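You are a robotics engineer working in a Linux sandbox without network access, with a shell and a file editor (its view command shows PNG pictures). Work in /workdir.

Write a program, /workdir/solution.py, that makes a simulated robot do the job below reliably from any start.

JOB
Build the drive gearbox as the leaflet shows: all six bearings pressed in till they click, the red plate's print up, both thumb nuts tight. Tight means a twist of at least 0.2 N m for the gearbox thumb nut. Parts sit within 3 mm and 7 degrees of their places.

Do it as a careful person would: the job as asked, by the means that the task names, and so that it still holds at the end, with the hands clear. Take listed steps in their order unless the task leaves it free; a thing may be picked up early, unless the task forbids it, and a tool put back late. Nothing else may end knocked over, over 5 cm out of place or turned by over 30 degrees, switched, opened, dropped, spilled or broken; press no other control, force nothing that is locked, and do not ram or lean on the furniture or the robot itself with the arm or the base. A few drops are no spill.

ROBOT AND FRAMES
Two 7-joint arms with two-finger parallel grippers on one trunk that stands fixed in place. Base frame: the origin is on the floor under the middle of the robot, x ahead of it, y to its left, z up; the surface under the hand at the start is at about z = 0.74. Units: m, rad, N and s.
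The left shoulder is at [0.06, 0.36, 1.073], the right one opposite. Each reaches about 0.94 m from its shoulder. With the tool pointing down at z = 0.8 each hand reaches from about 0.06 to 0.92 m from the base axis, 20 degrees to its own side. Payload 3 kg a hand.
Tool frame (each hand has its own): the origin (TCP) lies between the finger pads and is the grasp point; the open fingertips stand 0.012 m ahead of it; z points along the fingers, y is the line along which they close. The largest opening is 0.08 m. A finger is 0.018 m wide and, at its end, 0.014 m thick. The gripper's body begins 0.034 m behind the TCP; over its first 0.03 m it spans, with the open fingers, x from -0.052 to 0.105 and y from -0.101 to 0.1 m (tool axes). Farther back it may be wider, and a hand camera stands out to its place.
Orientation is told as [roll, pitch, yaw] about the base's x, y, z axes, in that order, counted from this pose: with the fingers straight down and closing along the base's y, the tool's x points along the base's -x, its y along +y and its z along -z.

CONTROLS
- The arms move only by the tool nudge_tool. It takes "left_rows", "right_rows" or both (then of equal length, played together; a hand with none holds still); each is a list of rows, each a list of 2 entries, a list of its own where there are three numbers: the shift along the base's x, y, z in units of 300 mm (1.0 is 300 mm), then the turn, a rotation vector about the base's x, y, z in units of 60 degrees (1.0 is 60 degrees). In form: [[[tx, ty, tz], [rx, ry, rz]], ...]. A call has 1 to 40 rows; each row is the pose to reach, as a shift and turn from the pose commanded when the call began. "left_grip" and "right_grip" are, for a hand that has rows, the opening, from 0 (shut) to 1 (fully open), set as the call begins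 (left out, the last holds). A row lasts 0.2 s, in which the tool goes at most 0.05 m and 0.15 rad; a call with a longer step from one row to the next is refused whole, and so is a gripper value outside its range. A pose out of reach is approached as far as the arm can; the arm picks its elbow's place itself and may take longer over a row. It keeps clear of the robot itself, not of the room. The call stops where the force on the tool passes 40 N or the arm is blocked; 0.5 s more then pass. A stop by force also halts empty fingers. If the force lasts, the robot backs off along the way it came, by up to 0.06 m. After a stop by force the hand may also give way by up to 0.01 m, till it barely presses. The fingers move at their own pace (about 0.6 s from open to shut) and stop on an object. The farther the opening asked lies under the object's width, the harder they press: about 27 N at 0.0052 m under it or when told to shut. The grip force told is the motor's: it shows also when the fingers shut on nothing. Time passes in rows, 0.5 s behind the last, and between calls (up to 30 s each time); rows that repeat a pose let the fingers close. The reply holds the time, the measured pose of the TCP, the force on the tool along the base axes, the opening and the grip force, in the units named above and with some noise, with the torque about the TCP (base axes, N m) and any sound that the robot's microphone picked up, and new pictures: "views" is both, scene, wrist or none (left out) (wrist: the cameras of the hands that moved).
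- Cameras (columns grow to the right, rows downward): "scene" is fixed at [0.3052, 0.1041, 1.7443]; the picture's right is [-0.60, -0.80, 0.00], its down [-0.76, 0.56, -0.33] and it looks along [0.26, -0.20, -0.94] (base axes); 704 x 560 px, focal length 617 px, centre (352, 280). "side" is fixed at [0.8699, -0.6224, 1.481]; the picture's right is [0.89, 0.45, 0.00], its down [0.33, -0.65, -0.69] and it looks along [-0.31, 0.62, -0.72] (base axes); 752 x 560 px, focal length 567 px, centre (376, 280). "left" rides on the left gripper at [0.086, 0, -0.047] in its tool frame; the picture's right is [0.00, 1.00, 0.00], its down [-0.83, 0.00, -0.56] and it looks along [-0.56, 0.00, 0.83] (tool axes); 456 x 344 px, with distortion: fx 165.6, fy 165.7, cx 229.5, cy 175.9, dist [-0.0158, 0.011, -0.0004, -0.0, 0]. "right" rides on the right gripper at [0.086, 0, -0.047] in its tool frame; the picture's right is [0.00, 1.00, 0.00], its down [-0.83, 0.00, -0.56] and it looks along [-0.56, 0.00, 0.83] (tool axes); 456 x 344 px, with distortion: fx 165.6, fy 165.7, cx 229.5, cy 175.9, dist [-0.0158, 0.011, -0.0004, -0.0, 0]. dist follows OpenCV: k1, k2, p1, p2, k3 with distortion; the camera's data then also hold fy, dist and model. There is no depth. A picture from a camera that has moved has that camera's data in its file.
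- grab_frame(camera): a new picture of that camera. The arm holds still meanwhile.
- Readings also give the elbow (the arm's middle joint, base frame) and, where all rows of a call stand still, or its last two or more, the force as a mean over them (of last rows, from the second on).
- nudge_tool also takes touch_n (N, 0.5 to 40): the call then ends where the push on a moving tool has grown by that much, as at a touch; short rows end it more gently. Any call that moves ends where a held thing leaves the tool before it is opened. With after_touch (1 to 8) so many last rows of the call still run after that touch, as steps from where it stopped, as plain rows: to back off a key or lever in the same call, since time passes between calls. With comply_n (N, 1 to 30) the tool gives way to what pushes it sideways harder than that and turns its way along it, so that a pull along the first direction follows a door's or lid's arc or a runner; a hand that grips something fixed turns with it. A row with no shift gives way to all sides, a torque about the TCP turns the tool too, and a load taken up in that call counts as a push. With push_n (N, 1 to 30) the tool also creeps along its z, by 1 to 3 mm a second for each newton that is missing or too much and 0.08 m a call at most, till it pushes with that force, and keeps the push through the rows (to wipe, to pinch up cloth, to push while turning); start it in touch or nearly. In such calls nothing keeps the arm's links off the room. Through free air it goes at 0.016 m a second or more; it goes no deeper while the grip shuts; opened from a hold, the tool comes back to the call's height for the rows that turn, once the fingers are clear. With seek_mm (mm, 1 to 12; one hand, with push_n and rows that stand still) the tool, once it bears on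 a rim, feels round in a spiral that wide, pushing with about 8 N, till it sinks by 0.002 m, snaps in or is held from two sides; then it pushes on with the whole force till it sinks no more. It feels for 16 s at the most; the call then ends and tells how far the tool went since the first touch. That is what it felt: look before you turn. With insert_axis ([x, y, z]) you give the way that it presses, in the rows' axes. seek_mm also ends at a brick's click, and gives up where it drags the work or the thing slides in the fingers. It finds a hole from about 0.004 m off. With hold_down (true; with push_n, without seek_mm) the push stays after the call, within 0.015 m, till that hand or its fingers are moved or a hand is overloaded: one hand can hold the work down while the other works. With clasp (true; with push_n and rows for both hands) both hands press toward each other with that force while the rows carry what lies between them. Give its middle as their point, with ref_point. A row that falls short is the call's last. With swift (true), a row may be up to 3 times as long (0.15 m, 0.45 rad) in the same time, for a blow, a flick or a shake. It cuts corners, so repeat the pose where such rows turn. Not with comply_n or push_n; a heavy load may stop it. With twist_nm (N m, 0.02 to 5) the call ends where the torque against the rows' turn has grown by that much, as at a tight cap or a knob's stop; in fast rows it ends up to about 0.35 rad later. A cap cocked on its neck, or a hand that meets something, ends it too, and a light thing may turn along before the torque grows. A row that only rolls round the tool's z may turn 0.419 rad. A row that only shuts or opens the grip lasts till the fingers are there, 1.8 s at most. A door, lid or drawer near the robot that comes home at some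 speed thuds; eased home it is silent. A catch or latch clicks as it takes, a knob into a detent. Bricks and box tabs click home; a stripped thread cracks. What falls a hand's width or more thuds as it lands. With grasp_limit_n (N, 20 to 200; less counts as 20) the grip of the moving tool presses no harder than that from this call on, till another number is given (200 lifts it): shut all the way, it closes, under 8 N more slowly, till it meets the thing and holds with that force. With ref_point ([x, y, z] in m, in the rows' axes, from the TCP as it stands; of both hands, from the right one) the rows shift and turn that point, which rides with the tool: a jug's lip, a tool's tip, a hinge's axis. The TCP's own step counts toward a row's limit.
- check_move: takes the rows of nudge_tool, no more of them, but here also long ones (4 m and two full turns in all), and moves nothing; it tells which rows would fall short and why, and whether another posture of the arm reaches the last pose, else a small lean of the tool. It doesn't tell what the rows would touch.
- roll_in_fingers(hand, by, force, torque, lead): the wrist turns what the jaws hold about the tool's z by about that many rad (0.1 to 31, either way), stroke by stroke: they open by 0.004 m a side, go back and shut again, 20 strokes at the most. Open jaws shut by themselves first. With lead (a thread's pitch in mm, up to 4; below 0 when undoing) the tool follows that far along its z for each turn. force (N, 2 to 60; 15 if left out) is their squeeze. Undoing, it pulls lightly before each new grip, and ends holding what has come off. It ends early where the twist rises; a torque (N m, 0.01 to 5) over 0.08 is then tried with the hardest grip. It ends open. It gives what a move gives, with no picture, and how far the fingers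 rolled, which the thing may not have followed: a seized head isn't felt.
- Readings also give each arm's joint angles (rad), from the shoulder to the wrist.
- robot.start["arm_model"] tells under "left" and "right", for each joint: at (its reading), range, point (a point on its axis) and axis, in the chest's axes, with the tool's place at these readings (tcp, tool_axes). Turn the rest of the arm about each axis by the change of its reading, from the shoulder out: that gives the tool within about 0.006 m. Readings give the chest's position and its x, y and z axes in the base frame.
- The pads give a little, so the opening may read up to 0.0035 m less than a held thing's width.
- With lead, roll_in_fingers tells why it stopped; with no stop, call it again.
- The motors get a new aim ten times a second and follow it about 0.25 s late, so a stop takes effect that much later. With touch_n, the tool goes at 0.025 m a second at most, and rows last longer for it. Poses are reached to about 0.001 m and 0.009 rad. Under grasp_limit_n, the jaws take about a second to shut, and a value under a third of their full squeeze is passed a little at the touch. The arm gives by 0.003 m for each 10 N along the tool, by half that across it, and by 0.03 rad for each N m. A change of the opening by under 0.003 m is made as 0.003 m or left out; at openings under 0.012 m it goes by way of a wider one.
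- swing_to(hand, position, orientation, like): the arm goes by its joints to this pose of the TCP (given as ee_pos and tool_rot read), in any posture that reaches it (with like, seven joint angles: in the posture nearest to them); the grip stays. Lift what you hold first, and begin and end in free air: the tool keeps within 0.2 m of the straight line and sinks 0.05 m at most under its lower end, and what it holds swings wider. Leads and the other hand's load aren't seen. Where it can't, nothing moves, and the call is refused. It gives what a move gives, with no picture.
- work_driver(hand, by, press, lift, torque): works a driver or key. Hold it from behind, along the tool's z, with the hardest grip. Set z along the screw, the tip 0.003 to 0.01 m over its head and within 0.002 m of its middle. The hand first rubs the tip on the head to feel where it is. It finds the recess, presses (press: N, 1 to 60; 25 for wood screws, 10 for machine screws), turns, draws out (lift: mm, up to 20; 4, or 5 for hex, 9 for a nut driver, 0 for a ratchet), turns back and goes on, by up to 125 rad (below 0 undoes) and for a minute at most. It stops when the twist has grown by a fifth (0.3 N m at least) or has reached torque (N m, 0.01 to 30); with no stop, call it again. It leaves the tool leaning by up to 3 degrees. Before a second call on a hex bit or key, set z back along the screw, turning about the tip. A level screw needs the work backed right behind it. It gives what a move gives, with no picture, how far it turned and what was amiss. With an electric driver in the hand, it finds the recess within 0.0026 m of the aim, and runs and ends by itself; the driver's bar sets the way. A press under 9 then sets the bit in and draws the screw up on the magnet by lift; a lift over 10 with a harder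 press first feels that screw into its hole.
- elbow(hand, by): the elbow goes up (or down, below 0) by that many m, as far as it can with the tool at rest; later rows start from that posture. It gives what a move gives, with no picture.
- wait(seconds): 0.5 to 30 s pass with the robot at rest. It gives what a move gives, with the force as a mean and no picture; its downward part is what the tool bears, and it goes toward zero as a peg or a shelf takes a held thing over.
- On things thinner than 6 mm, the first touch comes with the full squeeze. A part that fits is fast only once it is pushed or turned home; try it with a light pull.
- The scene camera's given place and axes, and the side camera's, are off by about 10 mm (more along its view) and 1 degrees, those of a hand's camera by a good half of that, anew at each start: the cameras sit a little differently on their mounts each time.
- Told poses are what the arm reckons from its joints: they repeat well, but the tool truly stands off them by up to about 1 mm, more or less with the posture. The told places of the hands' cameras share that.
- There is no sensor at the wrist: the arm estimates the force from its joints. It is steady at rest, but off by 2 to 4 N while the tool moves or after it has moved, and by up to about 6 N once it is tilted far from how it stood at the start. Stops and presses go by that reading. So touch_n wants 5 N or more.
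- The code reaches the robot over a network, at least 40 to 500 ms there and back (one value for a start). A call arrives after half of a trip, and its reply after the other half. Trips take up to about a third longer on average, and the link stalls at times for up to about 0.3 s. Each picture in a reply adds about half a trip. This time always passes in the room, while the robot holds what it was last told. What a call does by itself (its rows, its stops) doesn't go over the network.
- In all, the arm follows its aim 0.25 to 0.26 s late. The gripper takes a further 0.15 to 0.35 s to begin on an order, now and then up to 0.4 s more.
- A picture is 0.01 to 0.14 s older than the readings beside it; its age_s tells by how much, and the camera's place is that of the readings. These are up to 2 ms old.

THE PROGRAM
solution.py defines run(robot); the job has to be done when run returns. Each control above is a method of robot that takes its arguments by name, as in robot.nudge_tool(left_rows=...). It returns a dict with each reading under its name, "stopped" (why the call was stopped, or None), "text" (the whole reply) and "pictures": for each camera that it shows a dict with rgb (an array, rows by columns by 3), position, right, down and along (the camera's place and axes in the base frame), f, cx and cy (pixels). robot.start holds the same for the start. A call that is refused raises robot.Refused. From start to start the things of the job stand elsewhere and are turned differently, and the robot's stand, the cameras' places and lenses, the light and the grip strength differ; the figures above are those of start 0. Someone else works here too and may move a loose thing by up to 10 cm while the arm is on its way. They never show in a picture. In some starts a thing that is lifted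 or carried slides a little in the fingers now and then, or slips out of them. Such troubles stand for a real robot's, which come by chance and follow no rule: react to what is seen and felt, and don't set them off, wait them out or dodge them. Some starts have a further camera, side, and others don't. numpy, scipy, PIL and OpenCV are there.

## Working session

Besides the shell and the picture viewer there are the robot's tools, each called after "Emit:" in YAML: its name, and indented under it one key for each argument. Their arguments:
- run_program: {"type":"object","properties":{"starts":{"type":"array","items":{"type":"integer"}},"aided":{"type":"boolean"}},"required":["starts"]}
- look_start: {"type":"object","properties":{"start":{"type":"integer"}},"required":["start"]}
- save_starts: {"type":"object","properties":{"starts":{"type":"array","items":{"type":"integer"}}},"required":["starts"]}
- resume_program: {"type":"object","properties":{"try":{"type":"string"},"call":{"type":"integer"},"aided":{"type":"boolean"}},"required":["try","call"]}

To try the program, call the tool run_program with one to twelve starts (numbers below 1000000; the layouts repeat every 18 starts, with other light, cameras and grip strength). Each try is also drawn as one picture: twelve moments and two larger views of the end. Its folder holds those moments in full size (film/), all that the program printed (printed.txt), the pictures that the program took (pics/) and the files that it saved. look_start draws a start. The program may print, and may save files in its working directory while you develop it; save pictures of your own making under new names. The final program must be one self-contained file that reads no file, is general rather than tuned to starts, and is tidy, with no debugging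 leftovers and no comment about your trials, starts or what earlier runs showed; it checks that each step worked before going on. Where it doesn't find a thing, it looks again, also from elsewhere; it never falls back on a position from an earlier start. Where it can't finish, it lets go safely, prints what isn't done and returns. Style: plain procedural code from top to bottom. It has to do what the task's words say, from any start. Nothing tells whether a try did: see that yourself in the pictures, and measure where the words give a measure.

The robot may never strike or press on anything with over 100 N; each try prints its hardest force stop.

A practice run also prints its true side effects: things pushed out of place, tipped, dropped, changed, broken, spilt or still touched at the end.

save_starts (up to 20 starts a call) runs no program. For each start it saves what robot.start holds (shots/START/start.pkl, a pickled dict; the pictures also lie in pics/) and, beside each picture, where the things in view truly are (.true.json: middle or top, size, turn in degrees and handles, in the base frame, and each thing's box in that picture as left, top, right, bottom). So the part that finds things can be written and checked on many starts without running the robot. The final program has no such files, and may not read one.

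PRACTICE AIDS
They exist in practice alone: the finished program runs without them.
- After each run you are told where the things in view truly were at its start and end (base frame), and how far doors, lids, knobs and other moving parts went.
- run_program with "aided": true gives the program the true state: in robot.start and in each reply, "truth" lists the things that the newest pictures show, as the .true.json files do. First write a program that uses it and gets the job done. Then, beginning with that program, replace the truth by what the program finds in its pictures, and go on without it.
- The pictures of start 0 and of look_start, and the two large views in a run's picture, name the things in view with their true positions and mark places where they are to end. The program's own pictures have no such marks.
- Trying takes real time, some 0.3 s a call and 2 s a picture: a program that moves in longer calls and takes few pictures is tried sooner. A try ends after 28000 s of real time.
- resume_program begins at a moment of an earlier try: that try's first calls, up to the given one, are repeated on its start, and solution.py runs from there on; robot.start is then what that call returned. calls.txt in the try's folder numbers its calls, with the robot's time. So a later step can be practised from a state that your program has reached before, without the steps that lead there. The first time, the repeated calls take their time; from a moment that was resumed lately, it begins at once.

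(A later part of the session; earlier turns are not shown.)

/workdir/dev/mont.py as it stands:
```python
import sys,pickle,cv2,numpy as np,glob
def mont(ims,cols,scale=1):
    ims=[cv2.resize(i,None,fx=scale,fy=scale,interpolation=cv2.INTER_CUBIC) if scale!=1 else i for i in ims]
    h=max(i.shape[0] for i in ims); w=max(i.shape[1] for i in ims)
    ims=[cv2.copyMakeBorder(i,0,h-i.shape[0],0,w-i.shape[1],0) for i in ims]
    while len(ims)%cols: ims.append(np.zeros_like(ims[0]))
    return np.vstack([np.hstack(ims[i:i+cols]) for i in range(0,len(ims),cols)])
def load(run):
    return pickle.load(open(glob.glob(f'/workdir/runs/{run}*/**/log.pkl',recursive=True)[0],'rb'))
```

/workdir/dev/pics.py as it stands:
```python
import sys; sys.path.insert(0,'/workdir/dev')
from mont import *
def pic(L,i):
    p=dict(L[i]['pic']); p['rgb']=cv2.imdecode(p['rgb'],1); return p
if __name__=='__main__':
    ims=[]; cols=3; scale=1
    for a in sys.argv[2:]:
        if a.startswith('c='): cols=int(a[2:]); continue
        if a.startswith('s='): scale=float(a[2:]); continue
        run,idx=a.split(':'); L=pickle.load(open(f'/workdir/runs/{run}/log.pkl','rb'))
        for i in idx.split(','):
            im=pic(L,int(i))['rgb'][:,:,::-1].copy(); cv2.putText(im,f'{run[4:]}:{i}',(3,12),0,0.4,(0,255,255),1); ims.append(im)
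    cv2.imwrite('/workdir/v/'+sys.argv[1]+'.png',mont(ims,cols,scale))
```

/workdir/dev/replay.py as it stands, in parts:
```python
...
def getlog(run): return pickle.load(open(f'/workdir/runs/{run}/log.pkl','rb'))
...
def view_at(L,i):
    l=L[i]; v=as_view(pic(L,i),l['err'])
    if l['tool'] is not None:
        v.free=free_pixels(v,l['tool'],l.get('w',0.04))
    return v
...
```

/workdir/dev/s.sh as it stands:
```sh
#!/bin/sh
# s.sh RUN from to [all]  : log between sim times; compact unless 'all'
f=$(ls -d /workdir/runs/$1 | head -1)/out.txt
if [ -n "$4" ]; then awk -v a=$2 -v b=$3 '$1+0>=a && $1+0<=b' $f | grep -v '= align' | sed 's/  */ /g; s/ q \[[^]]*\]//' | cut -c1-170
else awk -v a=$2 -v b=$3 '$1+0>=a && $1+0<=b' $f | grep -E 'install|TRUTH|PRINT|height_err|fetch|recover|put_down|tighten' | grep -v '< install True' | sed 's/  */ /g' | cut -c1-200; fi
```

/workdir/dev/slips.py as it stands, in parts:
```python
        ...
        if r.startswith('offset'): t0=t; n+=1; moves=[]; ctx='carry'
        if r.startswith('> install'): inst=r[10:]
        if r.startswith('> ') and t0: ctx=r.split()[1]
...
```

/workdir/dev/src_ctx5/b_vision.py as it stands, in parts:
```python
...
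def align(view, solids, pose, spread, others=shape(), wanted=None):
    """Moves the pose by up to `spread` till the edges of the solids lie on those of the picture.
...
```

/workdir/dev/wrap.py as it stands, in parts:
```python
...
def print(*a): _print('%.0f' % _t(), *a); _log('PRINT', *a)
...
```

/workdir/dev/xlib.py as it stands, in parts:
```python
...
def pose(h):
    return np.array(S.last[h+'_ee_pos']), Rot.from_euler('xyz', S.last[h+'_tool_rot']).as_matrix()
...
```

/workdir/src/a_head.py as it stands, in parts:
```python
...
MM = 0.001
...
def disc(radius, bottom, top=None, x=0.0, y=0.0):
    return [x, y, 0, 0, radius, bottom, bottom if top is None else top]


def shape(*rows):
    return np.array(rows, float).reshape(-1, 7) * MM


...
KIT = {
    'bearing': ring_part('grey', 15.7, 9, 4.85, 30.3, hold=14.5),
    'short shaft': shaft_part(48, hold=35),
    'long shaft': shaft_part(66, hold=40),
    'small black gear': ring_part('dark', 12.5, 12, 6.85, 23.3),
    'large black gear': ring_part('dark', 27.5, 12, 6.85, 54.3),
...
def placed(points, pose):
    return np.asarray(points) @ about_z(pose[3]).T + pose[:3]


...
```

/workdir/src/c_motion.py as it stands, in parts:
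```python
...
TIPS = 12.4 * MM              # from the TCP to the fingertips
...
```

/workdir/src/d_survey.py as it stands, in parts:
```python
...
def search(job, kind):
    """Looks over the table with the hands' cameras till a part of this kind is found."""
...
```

```bash
cd /workdir; dev/s.sh 022_start200 0 1080 | grep -v TRUTH | sed 's/> install//; s/= height_error.*->/he/' | tr '\n' ' ' | cut -c1-1500; echo; dev/s.sh 022_start200 1062 1105 all | cut -c1-250 | tail -32;  grep -m1 -A0 'out of reach' runs/022_start200/out.txt | sed 's/  */ /g' | cut -c1-420
```

```text
 79.7  bearing@IN  120.2 he 9.92e-05  120.2  bearing@MID  158.6 he 0.0002604  158.6  bearing@OUT  191.7 PRINT no click  193.4 he 0.0007279  193.4  short shaft@IN  219.6 he 1.554e-05  219.6  short shaft@MID  245.0 he 0.01258  245.0  long shaft@OUT  270.7 he 0.002392  270.7  small black gear@IN  305.8 he -0.0003532  305.8  large black gear@MID  342.7 he 0.001587  342.7  spacer@OUT  382.2 he 0.002822  382.2  spacer@IN  419.5 he 0.001847  419.5  small bronze gear@MID  446.3 he 0.003  446.3  large bronze gear@OUT  483.7 he 0.002626  483.7  standoff@IN stud  514.9 he 0.00096  514.9  standoff@OUT stud  553.1 he 0.0009442  553.1  plate@MID  553.1 > fetch plate@MID  553.1 = choose_fetch plate@MID -> (plate/left[ 812.5 46.2 764.6 20.6 -279.3 0. ] c1.5 [ 540. -40. 740. -1265.5])  568.0 > put_down [ 540. -40. 740. -1265.5]  578.7 < install False  578.7  plate@MID  614.6 he 0.0001399  614.6  bearing@IN  650.8 he 5.44e-05  650.8  bearing@MID  698.6 he -3.178e-05  698.6  bearing@OUT  698.6 > fetch bearing@OUT  698.6 = choose_fetch bearing@OUT -> (bearing/left[ 835.5 170.5 755.4 -773.9 -192. 0. ] c2.0 [740. 240. 740. 399.2])  720.7 > put_down [740. 240. 740. 399.2]  729.2 < install False  729.2  bearing@OUT  731.4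 < install False  731.4  bearing@OUT  766.5 PRINT no click  768.0 he 0.000782  768.0  nut@IN stud  790.6 > tighten nut@IN stud  923.6 he 0.0007567  923.6  nut@OUT stud  947.3 > tighten nut@OUT stud 1079.0 PRINT Step 20: row 2 steps farther than a row can; nothing moved. 1079.0 > rec

1071.7 . l 6 [675.5 -30.6 808.5] [ 0. 2. -976.] F [-2.4 1.2 -0.1] T0.21 w24.7 g34 
1073.4 . l 6 [675.4 -30.8 808.6] [ 2. 2. -1426.] F [ 0.6 -1.1 0.7] T0.21 w24.5 g34 
1075.2 . l 3 [675.4 -30.7 808.5] [ 2. 2. -1430.] F [-0.3 0.7 0.7] T-0.02 w32.5 g0 
1076.9 . l 2 [675.4 -30.1 820.2] [ 2. 2. -1430.] F [-0.5 0. -0.9] T-0.08 w32.5 g0 
1077.9 . l 3 [675.5 -30.1 819.9] [ 2. 2. -1430.] F [-0.5 -0.1 -0.8] T-0.07 w32.5 g0 
1079.0 PRINT Step 20: row 2 steps farther than a row can; nothing moved.
1079.0 > recover
1079.0 > survey
1079.0 . l 5 [675.1 -29.2 980.2] [ 2. 2. -1427.] F [-1.3 0.1 0.3] T0.15 w32.5 g0 
1080.8 . l 0 [299.9 530. 999.2] [2. 0. 0.] F [ 0.1 0.5 -0.8] T0.01 w32.5 g0 
1084.2 # picture 101 scene call 695
1084.2 > read_scene
1084.2 = find_slab plate (0.55 -0.04 0.7834) 0.33 -> ([ 652.3 51.7 783.4 -1472.1] 0.673)
1084.2 base [ 653.3 49.7 740.2 -1471.2] | 
1084.2 > search nut
1084.2 . l 14 [739.6 119.6 930.3] [ 2. 2. -2.] F [-1.4 0.9 0.7] T0.10 w32.5 g0 
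1091.2 . l 1 [739.6 119.8 930.5] [ 2. 2. -2.] F [-1.4 0.8 0.6] T0.12 w32.5 g0 
1092.0 # picture 102 left call 698
1092.0 . l 5 [589.8 120.1 930.8] [ 0. 0. -2.] F [-0.8 0.1 0.1] T-0.02 w32.5 g0 
1094.0 . l 1 [589.9 120.1 930.6] [ 2. 2. -2.] F [-0.7 0. 0.2] T-0.03 w32.5 g0 
1094.8 # picture 103 left call 701
1094.8 . l 7 [740.2 360.7 930.5] [ 2. 2. -2.] F [ 0.9 1.2 -1.4] T0.01 w32.5 g0 
1097.3 . l 1 [740.1 360.4 930.5] [ 2. 2. -2.] F [ 0.7 1.3 -1.7] T0.02 w32.5 g0 
1098.0 # picture 104 left call 704
1098.0 . l 5 [590. 360. 931.2] [ 2. 0. -2.] F [-0.4 0.3 -0.7] T0.03 w32.5 g0 
1100.0 . l 1 [590.1 359.8 930.9] [ 2. 2. -2.] F [-0.3 0.3 -0.9] T0.03 w32.5 g0 
1100.8 # picture 105 left call 707
1100.8 . l 12 [729.1 -86.9 930.1] [-2. 0. -2.] F [-0.7 0.5 -1.1] T0.19 w32.5 g0 ['left hand out of reach, approached as far as the arm can: row 11 (row 11: the arm is str
1104.5 PRINT Step 20: the arm fell short.
1104.5 > recover
1104.5 > survey
1104.5 . l 3 [685.1 -57.7 980.2] [-2. 0. -2.] F [-0.5 0.5 -0.1] T0.05 w32.5 g0 
1100.8 . l 12 [729.1 -86.9 930.1] [-2. 0. -2.] F [-0.7 0.5 -1.1] T0.19 w32.5 g0 q [ 0.2 -0.2 0.6] ['left hand out of reach, approached as far as the arm can: row 11 (row 11: the arm is stretched; short by 0.035 m and 0.0 rad)']
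```

```bash
cd /workdir; dev/s.sh 022_start211 225 270 all | cut -c1-200 | grep -v '^ *[0-9.]* base' | head -40; echo; dev/s.sh 022_start210 615 650 all | cut -c1-220 | head -30
```

```text
 225.9 < enter True
 225.9 > slide_home short shaft@IN
 225.9 . l 5 {'touch_n': 7} [468.5 15.7 781. ] [ 0. 0. -2227.] F [-0.9 2. 3. ] T0.11 w12.0 g36 
 227.5 < slide_home True
 227.5 > let_go
 227.5 . l 4 [468.4 15.7 781. ] [ 0. 0. -2227.] F [-0.5 1.5 0.8] T0.12 w22.1 g0 
 228.9 . l 4 [467.9 15.6 812.7] [ 0. 0. -2227.] F [ 0.4 0.2 -0.3] T-0.06 w22.1 g0 
 230.3 . l 4 [467.8 15.9 829.8] [ 0. 0. -2227.] F [ 1.1 -0.3 -1. ] T-0.04 w22.1 g0 
 231.7 # picture 34 left call 144
 231.7 = height_error short shaft@IN -> 0.0005136
 231.7 < install True
 231.7 TRUTH [('short gear shaft', [0.469, 0.016, 0.77], [0.746, 0.794], -68.0, 0)]
 231.7 > install short shaft@MID
 231.7 = choose short shaft@MID -> (short shaft/left[ 777.1 308.4 775. -2205.1 0. 0. ] c0.0 -2.232)
 231.7 > look_at short shaft/left[ 777.1 308.4 775. -2205.1 0. 0. ] c0.0
 231.7 . l 12 [777.2 309.1 834.7] [ -3. 0. -2206.] F [ 0.7 -0.5 1.5] T0.06 w22.1 g0 
 235.4 . l 1 [777.2 308.8 834.8] [ -3. 2. -2208.] F [ 0.9 -0.7 1.1] T0.06 w22.1 g0 
 236.2 # picture 35 left call 147
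 236.2 = find_part short shaft [777.1 308.4 740. 0. ] 0.012 -> ([791.4 318.9 740. 0. ] 0.1204)
 236.2 = find_part long shaft [777.1 308.4 747. 0. ] 0.012 -> ([792.6 322.7 747. 0. ] 0.1877)
 236.2 PRINT Step 5: no short shaft where it was seen.
 236.2 > recover
 236.2 > survey
 236.2 . l 4 [776.8 309. 980.4] [ -3. 2. -2208.] F [ 0.3 0.8 -0.6] T-0.02 w22.1 g0 
 237.9 . l 0 [299.7 530.3 999.9] [ 2. -2. -3.] F [1.5 1.3 0.1] T0.06 w22.1 g0 
 241.2 # picture 36 scene call 150
 241.2 > read_scene
 241.2 = find_slab base (0.55 -0.04 0.74) 0.33 (bronze) None -> ([500.3 38.3 740. 652.6] 0.9662)
 241.2 = find_slab plate (0.62 -0.04 0.754) 0.3 -> ([ 775.1 75.9 754. -1439.9] 0.9215)
 241.2 > look_at short shaft/left[782.5 294. 775. -91.1 0. 0. ] c1.0
 241.2 . l 13 [782.5 293.5 835.1] [ -2. 4. -84.] F [ 0.4 0.2 -0.2] T0.10 w22.1 g0 
 256.3 . l 1 [782.5 293.5 834.7] [ -2. 4. -84.] F [ 0.2 0.8 -0.7] T0.14 w22.1 g0 
 257.1 # picture 37 left call 153
 257.1 = find_part short shaft [782.5 294. 740. 0. ] 0.012 -> ([777.1 308.2 740. 0. ] 0.6546)
 257.1 = find_part long shaft [782.5 294. 747. 0. ] 0.012 -> ([782. 308.3 747. 0. ] 0.2979)
 257.1 < look_at False
 257.1 > install short shaft@MID
 257.1 = choose short shaft@MID -> (short shaft/left[777.1 308.2 775. -72.1 0. 0. ] c0.0 0.124)
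 257.1 > look_at short shaft/left[777.1 308.2 775. -72.1 0. 0. ] c0.0
 257.1 . l 2 [777.4 307.4 835.3] [ 0. 4. -70.] F [ 0.6 1.7 -0.7] T-0.01 w22.1 g0 

 617.6 < slide_home True
 617.6 > let_go
 617.6 . l 4 [538.2 132.3 782.1] [ -2. 3. -1086.] F [ 1.1 0.4 -0.7] T-0.06 w24.1 g0 
 619.0 . l 3 [537.7 132.6 801.6] [ -2. 3. -1086.] F [-0.1 -0.1 -1.8] T-0.22 w24.1 g0 
 620.3 . l 6 [538.2 131.4 850.2] [ -2. 1. -1077.] F [ 0.4 0.1 -0.8] T0.07 w24.1 g0 
 622.1 # picture 75 left call 383
 622.1 = height_error standoff@OUT stud -> -0.0001197
 622.1 < install True
 622.1 TRUTH [('blue standoff', [0.538, 0.133, 0.769], [0.754, 0.783], 9.0, 0)]
 622.1 > install plate@MID
 622.1 = choose plate@MID -> None
 622.1 > fetch plate@MID
 622.1 = choose_fetch plate@MID -> (plate/right[ 812.2 -33.3 763.8 50.4 -349.1 0. ] c2.4 [ 700. -180. 740. -1696.6])
 622.1 > look_at plate/right[ 812.2 -33.3 763.8 50.4 -349.1 0. ] c2.4
 622.1 . l 4 [538.7 131.8 978.7] [ -2. 1. -1077.] F [-1. -0.3 -1. ] T-0.01 w24.1 g0 
 626.8 . l 0 [299.5 530.1 999.8] [-3. -2. 0.] F [0. 1.9 0.5] T0.00 w24.1 g0 
 629.0 . r 17 [812.1 -33.2 829.2] [ -4. -340. 46.] F [-1.5 1.2 -0.5] T-0.04 w27.1 g0 
 633.1 . r 1 [812.7 -33.3 829.7] [ -2. -344. 44.] F [-1.8 1.4 -0.3] T-0.06 w27.1 g0 
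 634.0 # picture 76 right call 388
 634.0 = find_slab plate [ 815.8 -53.4 754. -1520.4] 0.02 -> ([ 815.8 -51.5 754. -1514.2] 0.9294)
 634.0 < look_at True
 634.0 > take plate/right[ 812.2 -33.3 763.8 50.4 -349.1 0. ] c2.4
 634.0 . r 4 [811.8 -31.8 781.3] [ -2. -344. 52.] F [ 0.2 -0.8 0.3] T0.02 w27.1 g0 
 637.3 . r 5 [811.8 -31.9 767.3] [ -2. -344. 52.] F [-0.6 0.5 -0.8] T-0.03 w27.1 g0 
 639.0 . r 2 [811.6 -31.8 764.4] [ -2. -344. 52.] F [-0.4 -0.1 1.2] T-0.09 w27.1 g0 
 640.0 . r 2 [811.6 -31.8 764.8] [ -3. -342. 54.] F [0.4 0.2 2.4] T-0.05 w18.3 g39 
 641.5 # picture 77 right call 393
 641.5 offset [ 2.6 -20.2 -10. -1570.8] 0.0183
 641.5 > put_down [ 700. -180. 740. -1696.6]
 641.5 . r 9 [ 700.3 -159.9 769.8] [ -2. -348. -131.] F [ 1.5 -0.2 -0.2] T-0.06 w18.3 g39 
```

```bash
cd /workdir; dev/s.sh 022_start210 645 662 all | cut -c1-160 | head -12; dev/s.sh 022_start211 257.2 270 all | cut -c1-160 | tail -12; grep -m1 ' base \[' runs/022_start211/out.txt | cut -c1-700; python dev/pics.py a 022_start211:35,37,38 022_start210:77 c=2 s=1.3
```

```text
 647.5 PRINT Step 15: something lies where the plate was to be laid.
 647.5 > recover
 647.5 . r 19 [ 700.7 -160.2 829.8] [ 0. -348. -131.] F [-0.8 2.4 -4.5] T-0.10 w18.3 g40 
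 651.9 > put_down [ 480. -220. 740. -1649.]
 651.9 . r 12 [ 479.7 -200. 770.2] [ -2. -346. -80.] F [ 3. 0.8 -2.6] T-0.05 w18.3 g39 
 657.8 . r 15 {'touch_n': 7} [ 479.8 -199.8 755.2] [ -2. -346. -80.] F [-0.9 1.7 0.6] T-0.09 w18.3 g39 ['stopped in row 13 ']
 661.0 PRINT Step 15: something lies where the plate was to be laid.
 661.0 > recover
 661.0 . r 19 [ 479.2 -199.9 829.9] [ -2. -346. -80.] F [-0.1 -0.1 -4.1] T-0.03 w18.3 g39 
 261.4 = find_part long shaft [775.4 315.6 747. 0. ] 0.012 -> ([775.1 314.7 747. 0. ] 0.334)
 261.4 < look_at True
 261.4 > take short shaft/left[775.4 315.6 775. -62. 0. 0. ] c0.0
 261.4 . l 3 [774.9 315.6 808.4] [ -2. 4. -61.] F [ 0.8 1.1 -0.8] T0.12 w22.1 g0 
 262.7 . l 9 [774.9 315.9 777.7] [ 0. 4. -61.] F [0.7 1.6 1.3] T0.04 w22.1 g0 
 265.1 . l 2 [775.2 315.9 775.7] [ 0. 4. -61.] F [ 0.5 0.7 -0.2] T0.08 w22.1 g0 
 266.1 . l 2 [775.2 315.9 775.7] [ 0. 4. -61.] F [0.3 0.8 0. ] T0.06 w0.0 g28 
 267.5 . l 2 [775.2 315.9 775.7] [ 0. 4. -61.] F [0.4 0.7 0. ] T0.06 w23.0 g0 
 268.9 PRINT Step 5: the short shaft is not between the fingers.
 268.9 > recover
 268.9 > survey
 268.9 . l 8 [774.5 316.8 980. ] [ -2. 4. -61.] F [ 1.3 0.3 -1.6] T0.01 w23.0 g0 
   4.4    base [491.7  44.1 740.  639.2] | plate 762 79 0.92; spacer 513 -258 1.00; small bronze gear 720 -216 1.00; spacer 624 -46 1.00; large bronze gear 639 -198 1.00; bearing 673 10 1.00; nut 661 103 1.00; bearing 660 -104 1.00; small black gear 685 -262 0.99; nut 751 233 0.99; bearing 467 316 0.99; bearing 546 352 0.99; bearing 766 -134 0.99; standoff 448 243 0.97; large black gear 514 -182 0.97; standoff 588 -100 0.96; bearing 786 311 0.95; long shaft 655 198 0.54; short shaft 771 294 0.53; short shaft 765 309 0.51
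```

View /workdir/v/a.png

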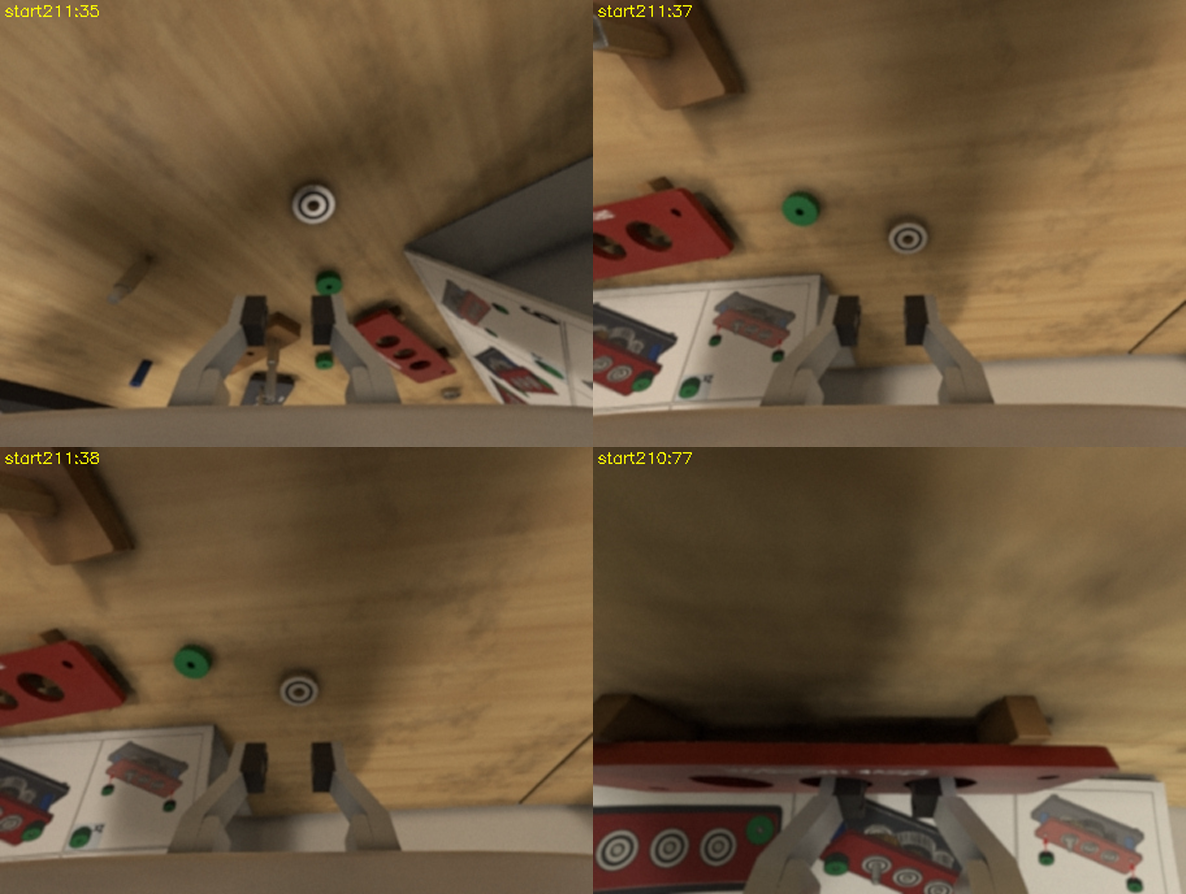

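```bash
cd /workdir; for s in 200 203 209 210 211; do awk '/> press_bearing/{p=1; printf "%s %s: ", FILENAME, $NF} p&&/touch_n/{gsub(/  */," "); match($0,/\} \[[^]]*\]/); split(substr($0,RSTART+3,RLENGTH-4),a," "); match($0,/F \[[^]]*\]/); split(substr($0,RSTART+3,RLENGTH-4),f," "); printf "z%s F%.0f,%.0f,%.0f%s | ", a[3], f[1],f[2],f[3], ($0~/snap/?" SNAP":"")} /< press_bearing/{p=0; print $NF}' runs/022_start$s/out.txt | sed 's/runs.022_start//; s/.out.txt bearing//'; done; python - <<'EOF'
import sys,re; sys.path.insert(0,'/workdir/dev')
from pics import *
ims=[]
for s in (201,204,205,207):
    L=pickle.load(open(f'/workdir/runs/022_start{s}/log.pkl','rb')); last=None
    for l in open(f'/workdir/runs/022_start{s}/out.txt'):
        m=re.search(r'# picture (\d+)',l)
        if m: last=int(m[1])
        m=re.search(r'CARRIED (.*) dz (\S+) .* w (\S+)',l)
        if m and float(m[2])>3:
            a=[pic(L,i)['rgb'][170:330,170:290,::-1] for i in (last-2,last-1,last)]
            im=cv2.resize(np.hstack(a),None,fx=1.3,fy=1.3,interpolation=cv2.INTER_CUBIC); cv2.putText(im,f'{s} {m[1]} {m[2]}',(3,12),0,.4,(0,255,255)); ims.append(im)
cv2.imwrite('/workdir/v/a.png',mont(ims,3,1))
EOF
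```

```text
200@IN: z770.4 F0,-0,0 | z770.1 F-7,3,17 | z770.1 F-9,4,21 | z770. F-11,5,25 | z768.8 F-10,6,26 SNAP | True
200@MID: z770.4 F0,-0,0 | z770.1 F-7,4,17 | z770.1 F-8,5,21 | z770.1 F-10,6,25 | z769. F-8,5,24 SNAP | True
200@OUT: z770.2 F-2,1,6 | z770.1 F-6,4,16 | z770. F-8,5,20 | z770. F-9,5,22 | z769.9 F-11,6,26 | False
200@IN: z805.8 F-2,0,5 | z805.4 F-4,1,14 | z805.2 F-6,2,19 | z804.5 F-6,3,22 SNAP | True
200@MID: z805.7 F-1,-3,5 | z805.4 F-1,-3,14 | z805.3 F-3,-5,18 | z805.2 F-4,-6,20 | z804.2 F-5,-6,22 SNAP | True
200@OUT: z809.6 F0,1,0 | z806.1 F-3,3,8 | z805.7 F-7,6,18 | z805.7 F-9,7,22 | z805.6 F-11,6,25 | False
203@IN: z770.1 F-2,-0,-0 | z769.9 F-9,3,17 | z769.8 F-10,4,22 | z769.1 F-10,5,23 SNAP | True
203@MID: z769.9 F-0,-0,1 | z769.7 F-7,4,18 | z769.6 F-9,5,22 | z768.9 F-10,6,25 SNAP | True
203@OUT: z770. F-2,-0,2 | z769.8 F-8,4,19 | z769.7 F-9,6,23 | z768.8 F-11,7,27 SNAP | True
203@IN: z805.7 F-2,0,2 | z805.1 F-5,3,17 | z804.4 F-6,4,20 SNAP | True
203@MID: z805.7 F-0,3,-0 | z805.5 F-3,-0,14 | z805.4 F-4,-2,18 | z805.3 F-5,-3,20 | z804.4 F-5,-2,22 SNAP | True
203@OUT: z805.6 F-1,1,0 | z805.4 F-5,3,16 | z805.3 F-7,4,20 | z805.3 F-6,4,21 | z804.4 F-8,5,25 SNAP | True
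209@IN: z769.9 F1,1,6 | z769.8 F-3,3,17 | z769.7 F-5,4,21 | z769.7 F-6,5,23 | z768.8 F-6,6,28 SNAP | True
209@MID: z769.8 F1,0,2 | z769.6 F-5,5,18 | z769.5 F-7,6,23 | z769.4 F-10,8,28 | z768.7 F-8,6,26 SNAP | True
209@OUT: z769.9 F-1,0,7 | z769.8 F-5,3,17 | z769.7 F-7,5,21 | z769.7 F-8,5,23 | z768.7 F-9,6,25 SNAP | True
209@IN: z805.5 F0,-2,2 | z805.2 F-3,1,17 | z805. F-5,2,21 | z804.4 F-6,3,22 SNAP | True
209@MID: z805.5 F1,-0,0 | z805.2 F-5,4,16 | z805.2 F-4,2,19 | z805. F-6,4,23 | z804.2 F-7,4,22 SNAP | True
209@OUT: z805.4 F-0,-2,5 | z805.2 F-2,1,14 | z805.1 F-4,2,18 | z805.1 F-6,4,22 | z805. F-6,4,24 | False
210@IN: z770.2 F-2,-0,1 | z769.9 F-6,2,17 | z769.8 F-7,4,22 | z769.7 F-8,4,24 | z769.1 F-7,6,24 SNAP | True
210@MID: z770.1 F-0,-1,1 | z769.9 F-4,2,16 | z769.7 F-5,3,21 | z768.8 F-6,4,24 SNAP | True
210@OUT: z770. F0,-0,2 | z769. F-5,4,18 SNAP | True
211@IN: z769.9 F-1,-0,0 | z769.6 F-6,5,20 | z768.6 F-6,6,23 SNAP | True
211@MID: z770.1 F-0,-0,2 | z769.8 F-6,5,22 | z768.7 F-7,5,25 SNAP | True
211@OUT: z769.8 F2,-0,2 | z769.5 F-5,4,21 | z769.5 F-6,5,26 | z768.7 F-6,5,25 SNAP | True
```

View /workdir/v/a.png

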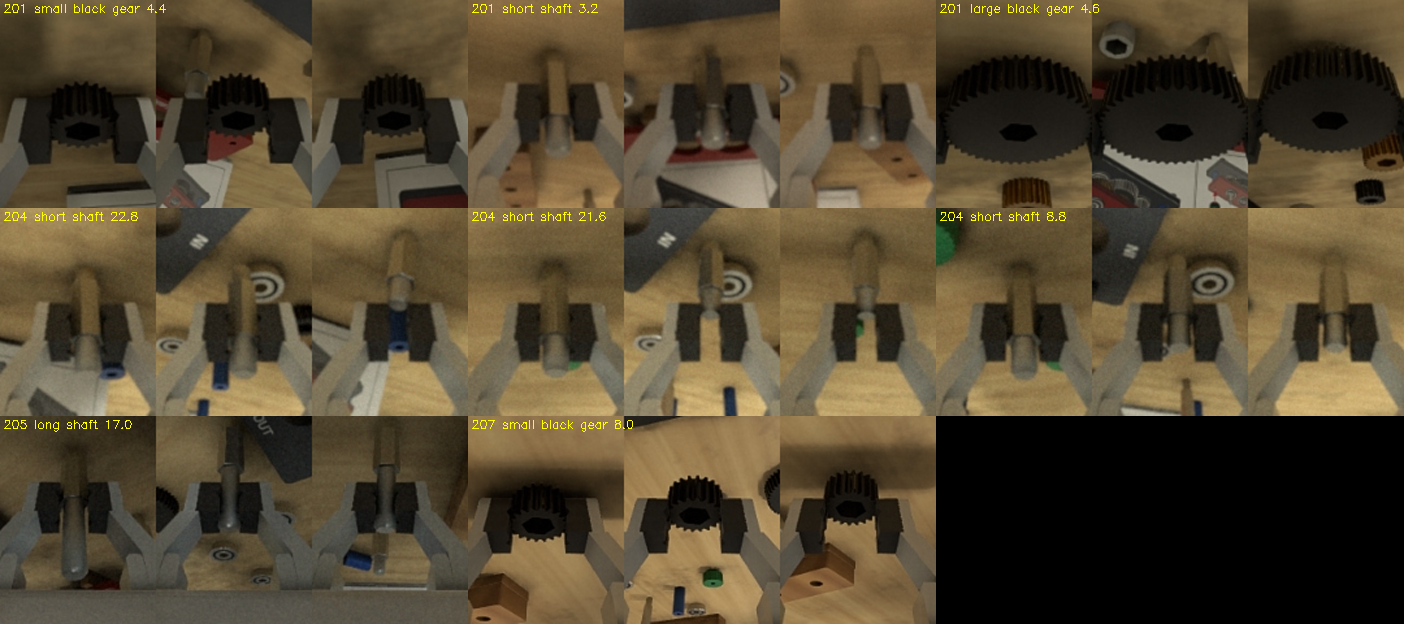

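```bash
cd /workdir
cat > dev/t18.py <<'EOF'
exec(open('/workdir/dev/replay.py').read())
import re,time
def sag(v,l,kind,off):
    here=l['tool']; pose=np.r_[placed(off[:3],here),here[3]+off[3]]
    kit=KIT[kind]; fits=[]
    for d in np.arange(0,kit.height+TIPS-kit.hold,8*MM):
        p,c=align(v,kit.shape,pose-[0,0,d+2*MM,0],[0,0,5*MM,0])
        fits.append((c,pose[2]-p[2]))
    return max(fits)
out=[]
for s in (201,204,205,206,207,208):
    L=getlog(f'022_start{s}'); last=None
    for l in open(f'/workdir/runs/022_start{s}/out.txt'):
        m=re.search(r'# picture (\d+)',l)
        if m: last=int(m[1])
        m=re.search(r'CARRIED (.*) dz (\S+) .* w (\S+)',l)
        if m:
            kind,off=L[last]['held']
            r=[sag(view_at(L,i),L[i],kind,off) for i in (last-2,last-1,last)]
            out.append((s,kind,float(m[2]),[round(x[1]*1e3,1) for x in r],[round(x[0],2) for x in r],last))
import collections
by=collections.defaultdict(list)
for o in out: by[o[1]].append(o)
for k,os in by.items():
    e=np.array([o[3][2]-o[3][0]-o[2] for o in os]); r=np.array([o[3][0] for o in os])
    print(k,len(os),'ref',np.percentile(r,[0,25,50,75,100]),'err',np.percentile(e,[0,25,50,75,100]))
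    for o in os:
        if abs(o[3][2]-o[3][0]-o[2])>1.2 or o[2]>1 or abs(o[3][1]-o[3][0])>1.2: print('     ',o[0],o[5],o[2],o[3],o[4])
EOF
python dev/t18.py 2>&1 | sed 's/np.float64//g; s/[()]//g'
```

```text
short shaft 33 ref [-1.2 -0.7 -0.5 -0.2 15.6] err [-16.6  -0.1   0.2   0.5  17.4]
      201 85 -0.1 [-0.6, 14.3, -0.8] [0.05, 0.02, 0.06]
      201 104 -0.1 [-0.5, 6.0, -0.7] [0.07, 0.06, 0.05]
      201 133 0.5 [-0.5, 8.2, 0.2] [0.08, 0.03, 0.07]
      201 152 3.2 [-0.3, 3.2, 3.2] [0.05, 0.1, 0.07]
      204 23 22.8 [-1.2, -0.2, 26.9] [0.1, 0.11, 0.07]
      204 74 21.6 [-0.8, 6.5, 20.5] [0.09, 0.06, 0.08]
      204 135 1.7 [15.6, -1.3, 0.7] [0.06, 0.11, 0.12]
      204 162 8.8 [-0.6, 7.8, 8.1] [0.06, 0.1, 0.1]
      206 20 0.2 [-0.7, -0.4, 7.4] [0.07, 0.12, 0.07]
      206 45 -0.1 [-0.2, 0.1, 17.1] [0.04, 0.17, 0.06]
      206 129 0.0 [-0.4, 0.2, 7.4] [0.04, 0.11, 0.06]
      206 153 0.0 [-0.2, 0.1, 7.3] [0.04, 0.16, 0.06]
      207 164 -0.1 [-0.4, 17.3, -0.0] [0.09, 0.07, 0.06]
      208 21 0.2 [15.6, -0.6, 7.2] [0.03, 0.05, 0.03]
standoff 29 ref [-0.4 -0.1  0.   0.2  0.6] err [-0.5 -0.2  0.2  0.3  0.7]
      201 27 1.4 [0.3, 1.3, 1.4] [0.16, 0.16, 0.11]
      206 134 1.1 [-0.1, 0.7, 1.4] [0.11, 0.14, 0.1]
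long shaft 9 ref [-3.2 -0.8 -0.4  4.1 33.3] err [-35.   -6.2   0.5   2.9  29.1]
      201 40 -0.3 [20.6, -0.2, -0.2] [0.04, 0.12, 0.06]
      201 95 0.1 [-0.0, 0.4, 27.7] [0.05, 0.12, 0.03]
      204 36 0.1 [-0.8, 0.2, 28.4] [0.07, 0.03, 0.04]
      204 87 2.3 [4.1, 5.2, 0.2] [0.04, 0.05, 0.09]
      204 149 -0.1 [33.3, -1.8, -1.8] [0.03, 0.14, 0.06]
      205 32 -0.2 [-3.2, 0.3, -0.5] [0.04, 0.11, 0.1]
      205 100 17.0 [-0.5, 20.1, 17.5] [0.05, 0.05, 0.08]
bearing 13 ref [-0.7 -0.5 -0.3 -0.2  0.6] err [-0.8 -0.2 -0.1  0.2  0.4]
      205 122 2.5 [-0.6, 0.0, 2.1] [0.12, 0.16, 0.14]
large black gear 14 ref [-1.  -0.7 -0.6 -0.5 -0.2] err [-0.4 -0.4 -0.1  0.   0.5]
      201 167 4.6 [-0.8, -0.6, 3.4] [0.23, 0.25, 0.22]
small black gear 12 ref [-0.9 -0.7 -0.6 -0.4 -0.1] err [-0.7 -0.3 -0.1  0.   0.4]
      201 76 4.4 [-0.5, 3.6, 3.2] [0.16, 0.24, 0.14]
      204 126 2.0 [-0.5, -1.0, 1.5] [0.18, 0.17, 0.22]
      207 183 8.0 [-0.1, 4.9, 7.5] [0.19, 0.2, 0.16]
small bronze gear 10 ref [-1.2 -0.8 -0.5 -0.5 -0.4] err [-0.4 -0.2  0.1  0.4  0.7]
nut 14 ref [-1.4 -1.  -0.7 -0.6 -0.2] err [-0.9 -0.1  0.1  0.3  0.6]
large bronze gear 12 ref [-0.8 -0.7 -0.5 -0.4 -0.2] err [-0.6 -0.1  0.1  0.2  1.2]
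spacer 13 ref [-0.5 -0.4 -0.2 -0.2  0. ] err [-0.5 -0.3  0.1  0.4  0.5]
      204 167 1.8 [-0.3, 1.3, 1.4] [0.13, 0.14, 0.15]
```

```bash
cd /workdir; python - <<'EOF' 2>&1 | sed 's/np.float64//g; s/[()]//g'
src=open('/workdir/dev/t18.py').read()
a=src.index('def sag'); b=src.index('out=[]')
new='''
def sag(v,l,kind,off):
    here=l['tool']; pose=np.r_[placed(off[:3],here),here[3]+off[3]]
    kit=KIT[kind]; fits=[]
    if 'shaft' not in kind: return (0,0)
    h=kit.height/MM
    sh=VAR(h)
    for d in np.arange(0,kit.height+TIPS-kit.hold,4*MM):
        p,c=align(v,sh,pose-[0,0,d,0],[0.5*MM,0.5*MM*0,2.5*MM,0])
        fits.append((c-PRIOR*d,pose[2]-p[2]))
    return max(fits)
'''
tail=src[b:src.index('import collections')]+'''
bad=[(o[0],o[5],o[2],o[3]) for o in out if 'shaft' in o[1] and (abs(o[3][0])>2.5 or abs(o[3][2]-o[2])>2.5 or not -2.5<o[3][1]<o[2]+2.5)]
print(len(bad),bad[:7])
'''
for var in ('shape(disc(4.75,h-1.5,h-0.4),disc(6.8,35,36))','shape(disc(4.75,h-1.5,h-0.4))','shape(disc(4.75,h-8,h-0.4),disc(6.8,28,36))'):
  for prior in (1.0,):
    g={}; exec(src[:a]+f'PRIOR={prior}\nVAR=lambda h: {var}\n'+new+tail,g)
EOF
```

```text
29 [201, 40, -0.3, [4.4, 18.2, 8.9], 201, 52, -0.2, [-0.2, -1.0, 6.6], 201, 85, -0.1, [-0.3, 3.5, -1.4], 201, 95, 0.1, [8.6, 0.4, 13.4], 201, 104, -0.1, [6.3, -0.9, 23.0], 201, 133, 0.5, [-1.6, 4.4, -1.0], 201, 143, 0.2, [-2.1, 5.5, -2.1]]
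30 [201, 23, 0.2, [-1.1, -0.6, 18.8], 201, 40, -0.3, [-1.2, 2.3, 8.6], 201, 52, -0.2, [17.1, -0.1, 11.9], 201, 85, -0.1, [-0.1, 14.9, 11.4], 201, 95, 0.1, [8.4, 0.2, 8.5], 201, 133, 0.5, [-1.4, 16.0, -0.6], 201, 143, 0.2, [-1.9, 13.2, 29.0]]
30 [201, 23, 0.2, [-1.2, -0.9, 15.7], 201, 40, -0.3, [4.4, 12.7, 14.0], 201, 52, -0.2, [-0.2, -0.2, 14.9], 201, 95, 0.1, [8.6, 0.4, 4.5], 201, 104, -0.1, [-0.3, -0.7, 17.5], 201, 133, 0.5, [-1.5, -3.0, -1.0], 201, 143, 0.2, [7.2, 5.5, 14.0]]
```

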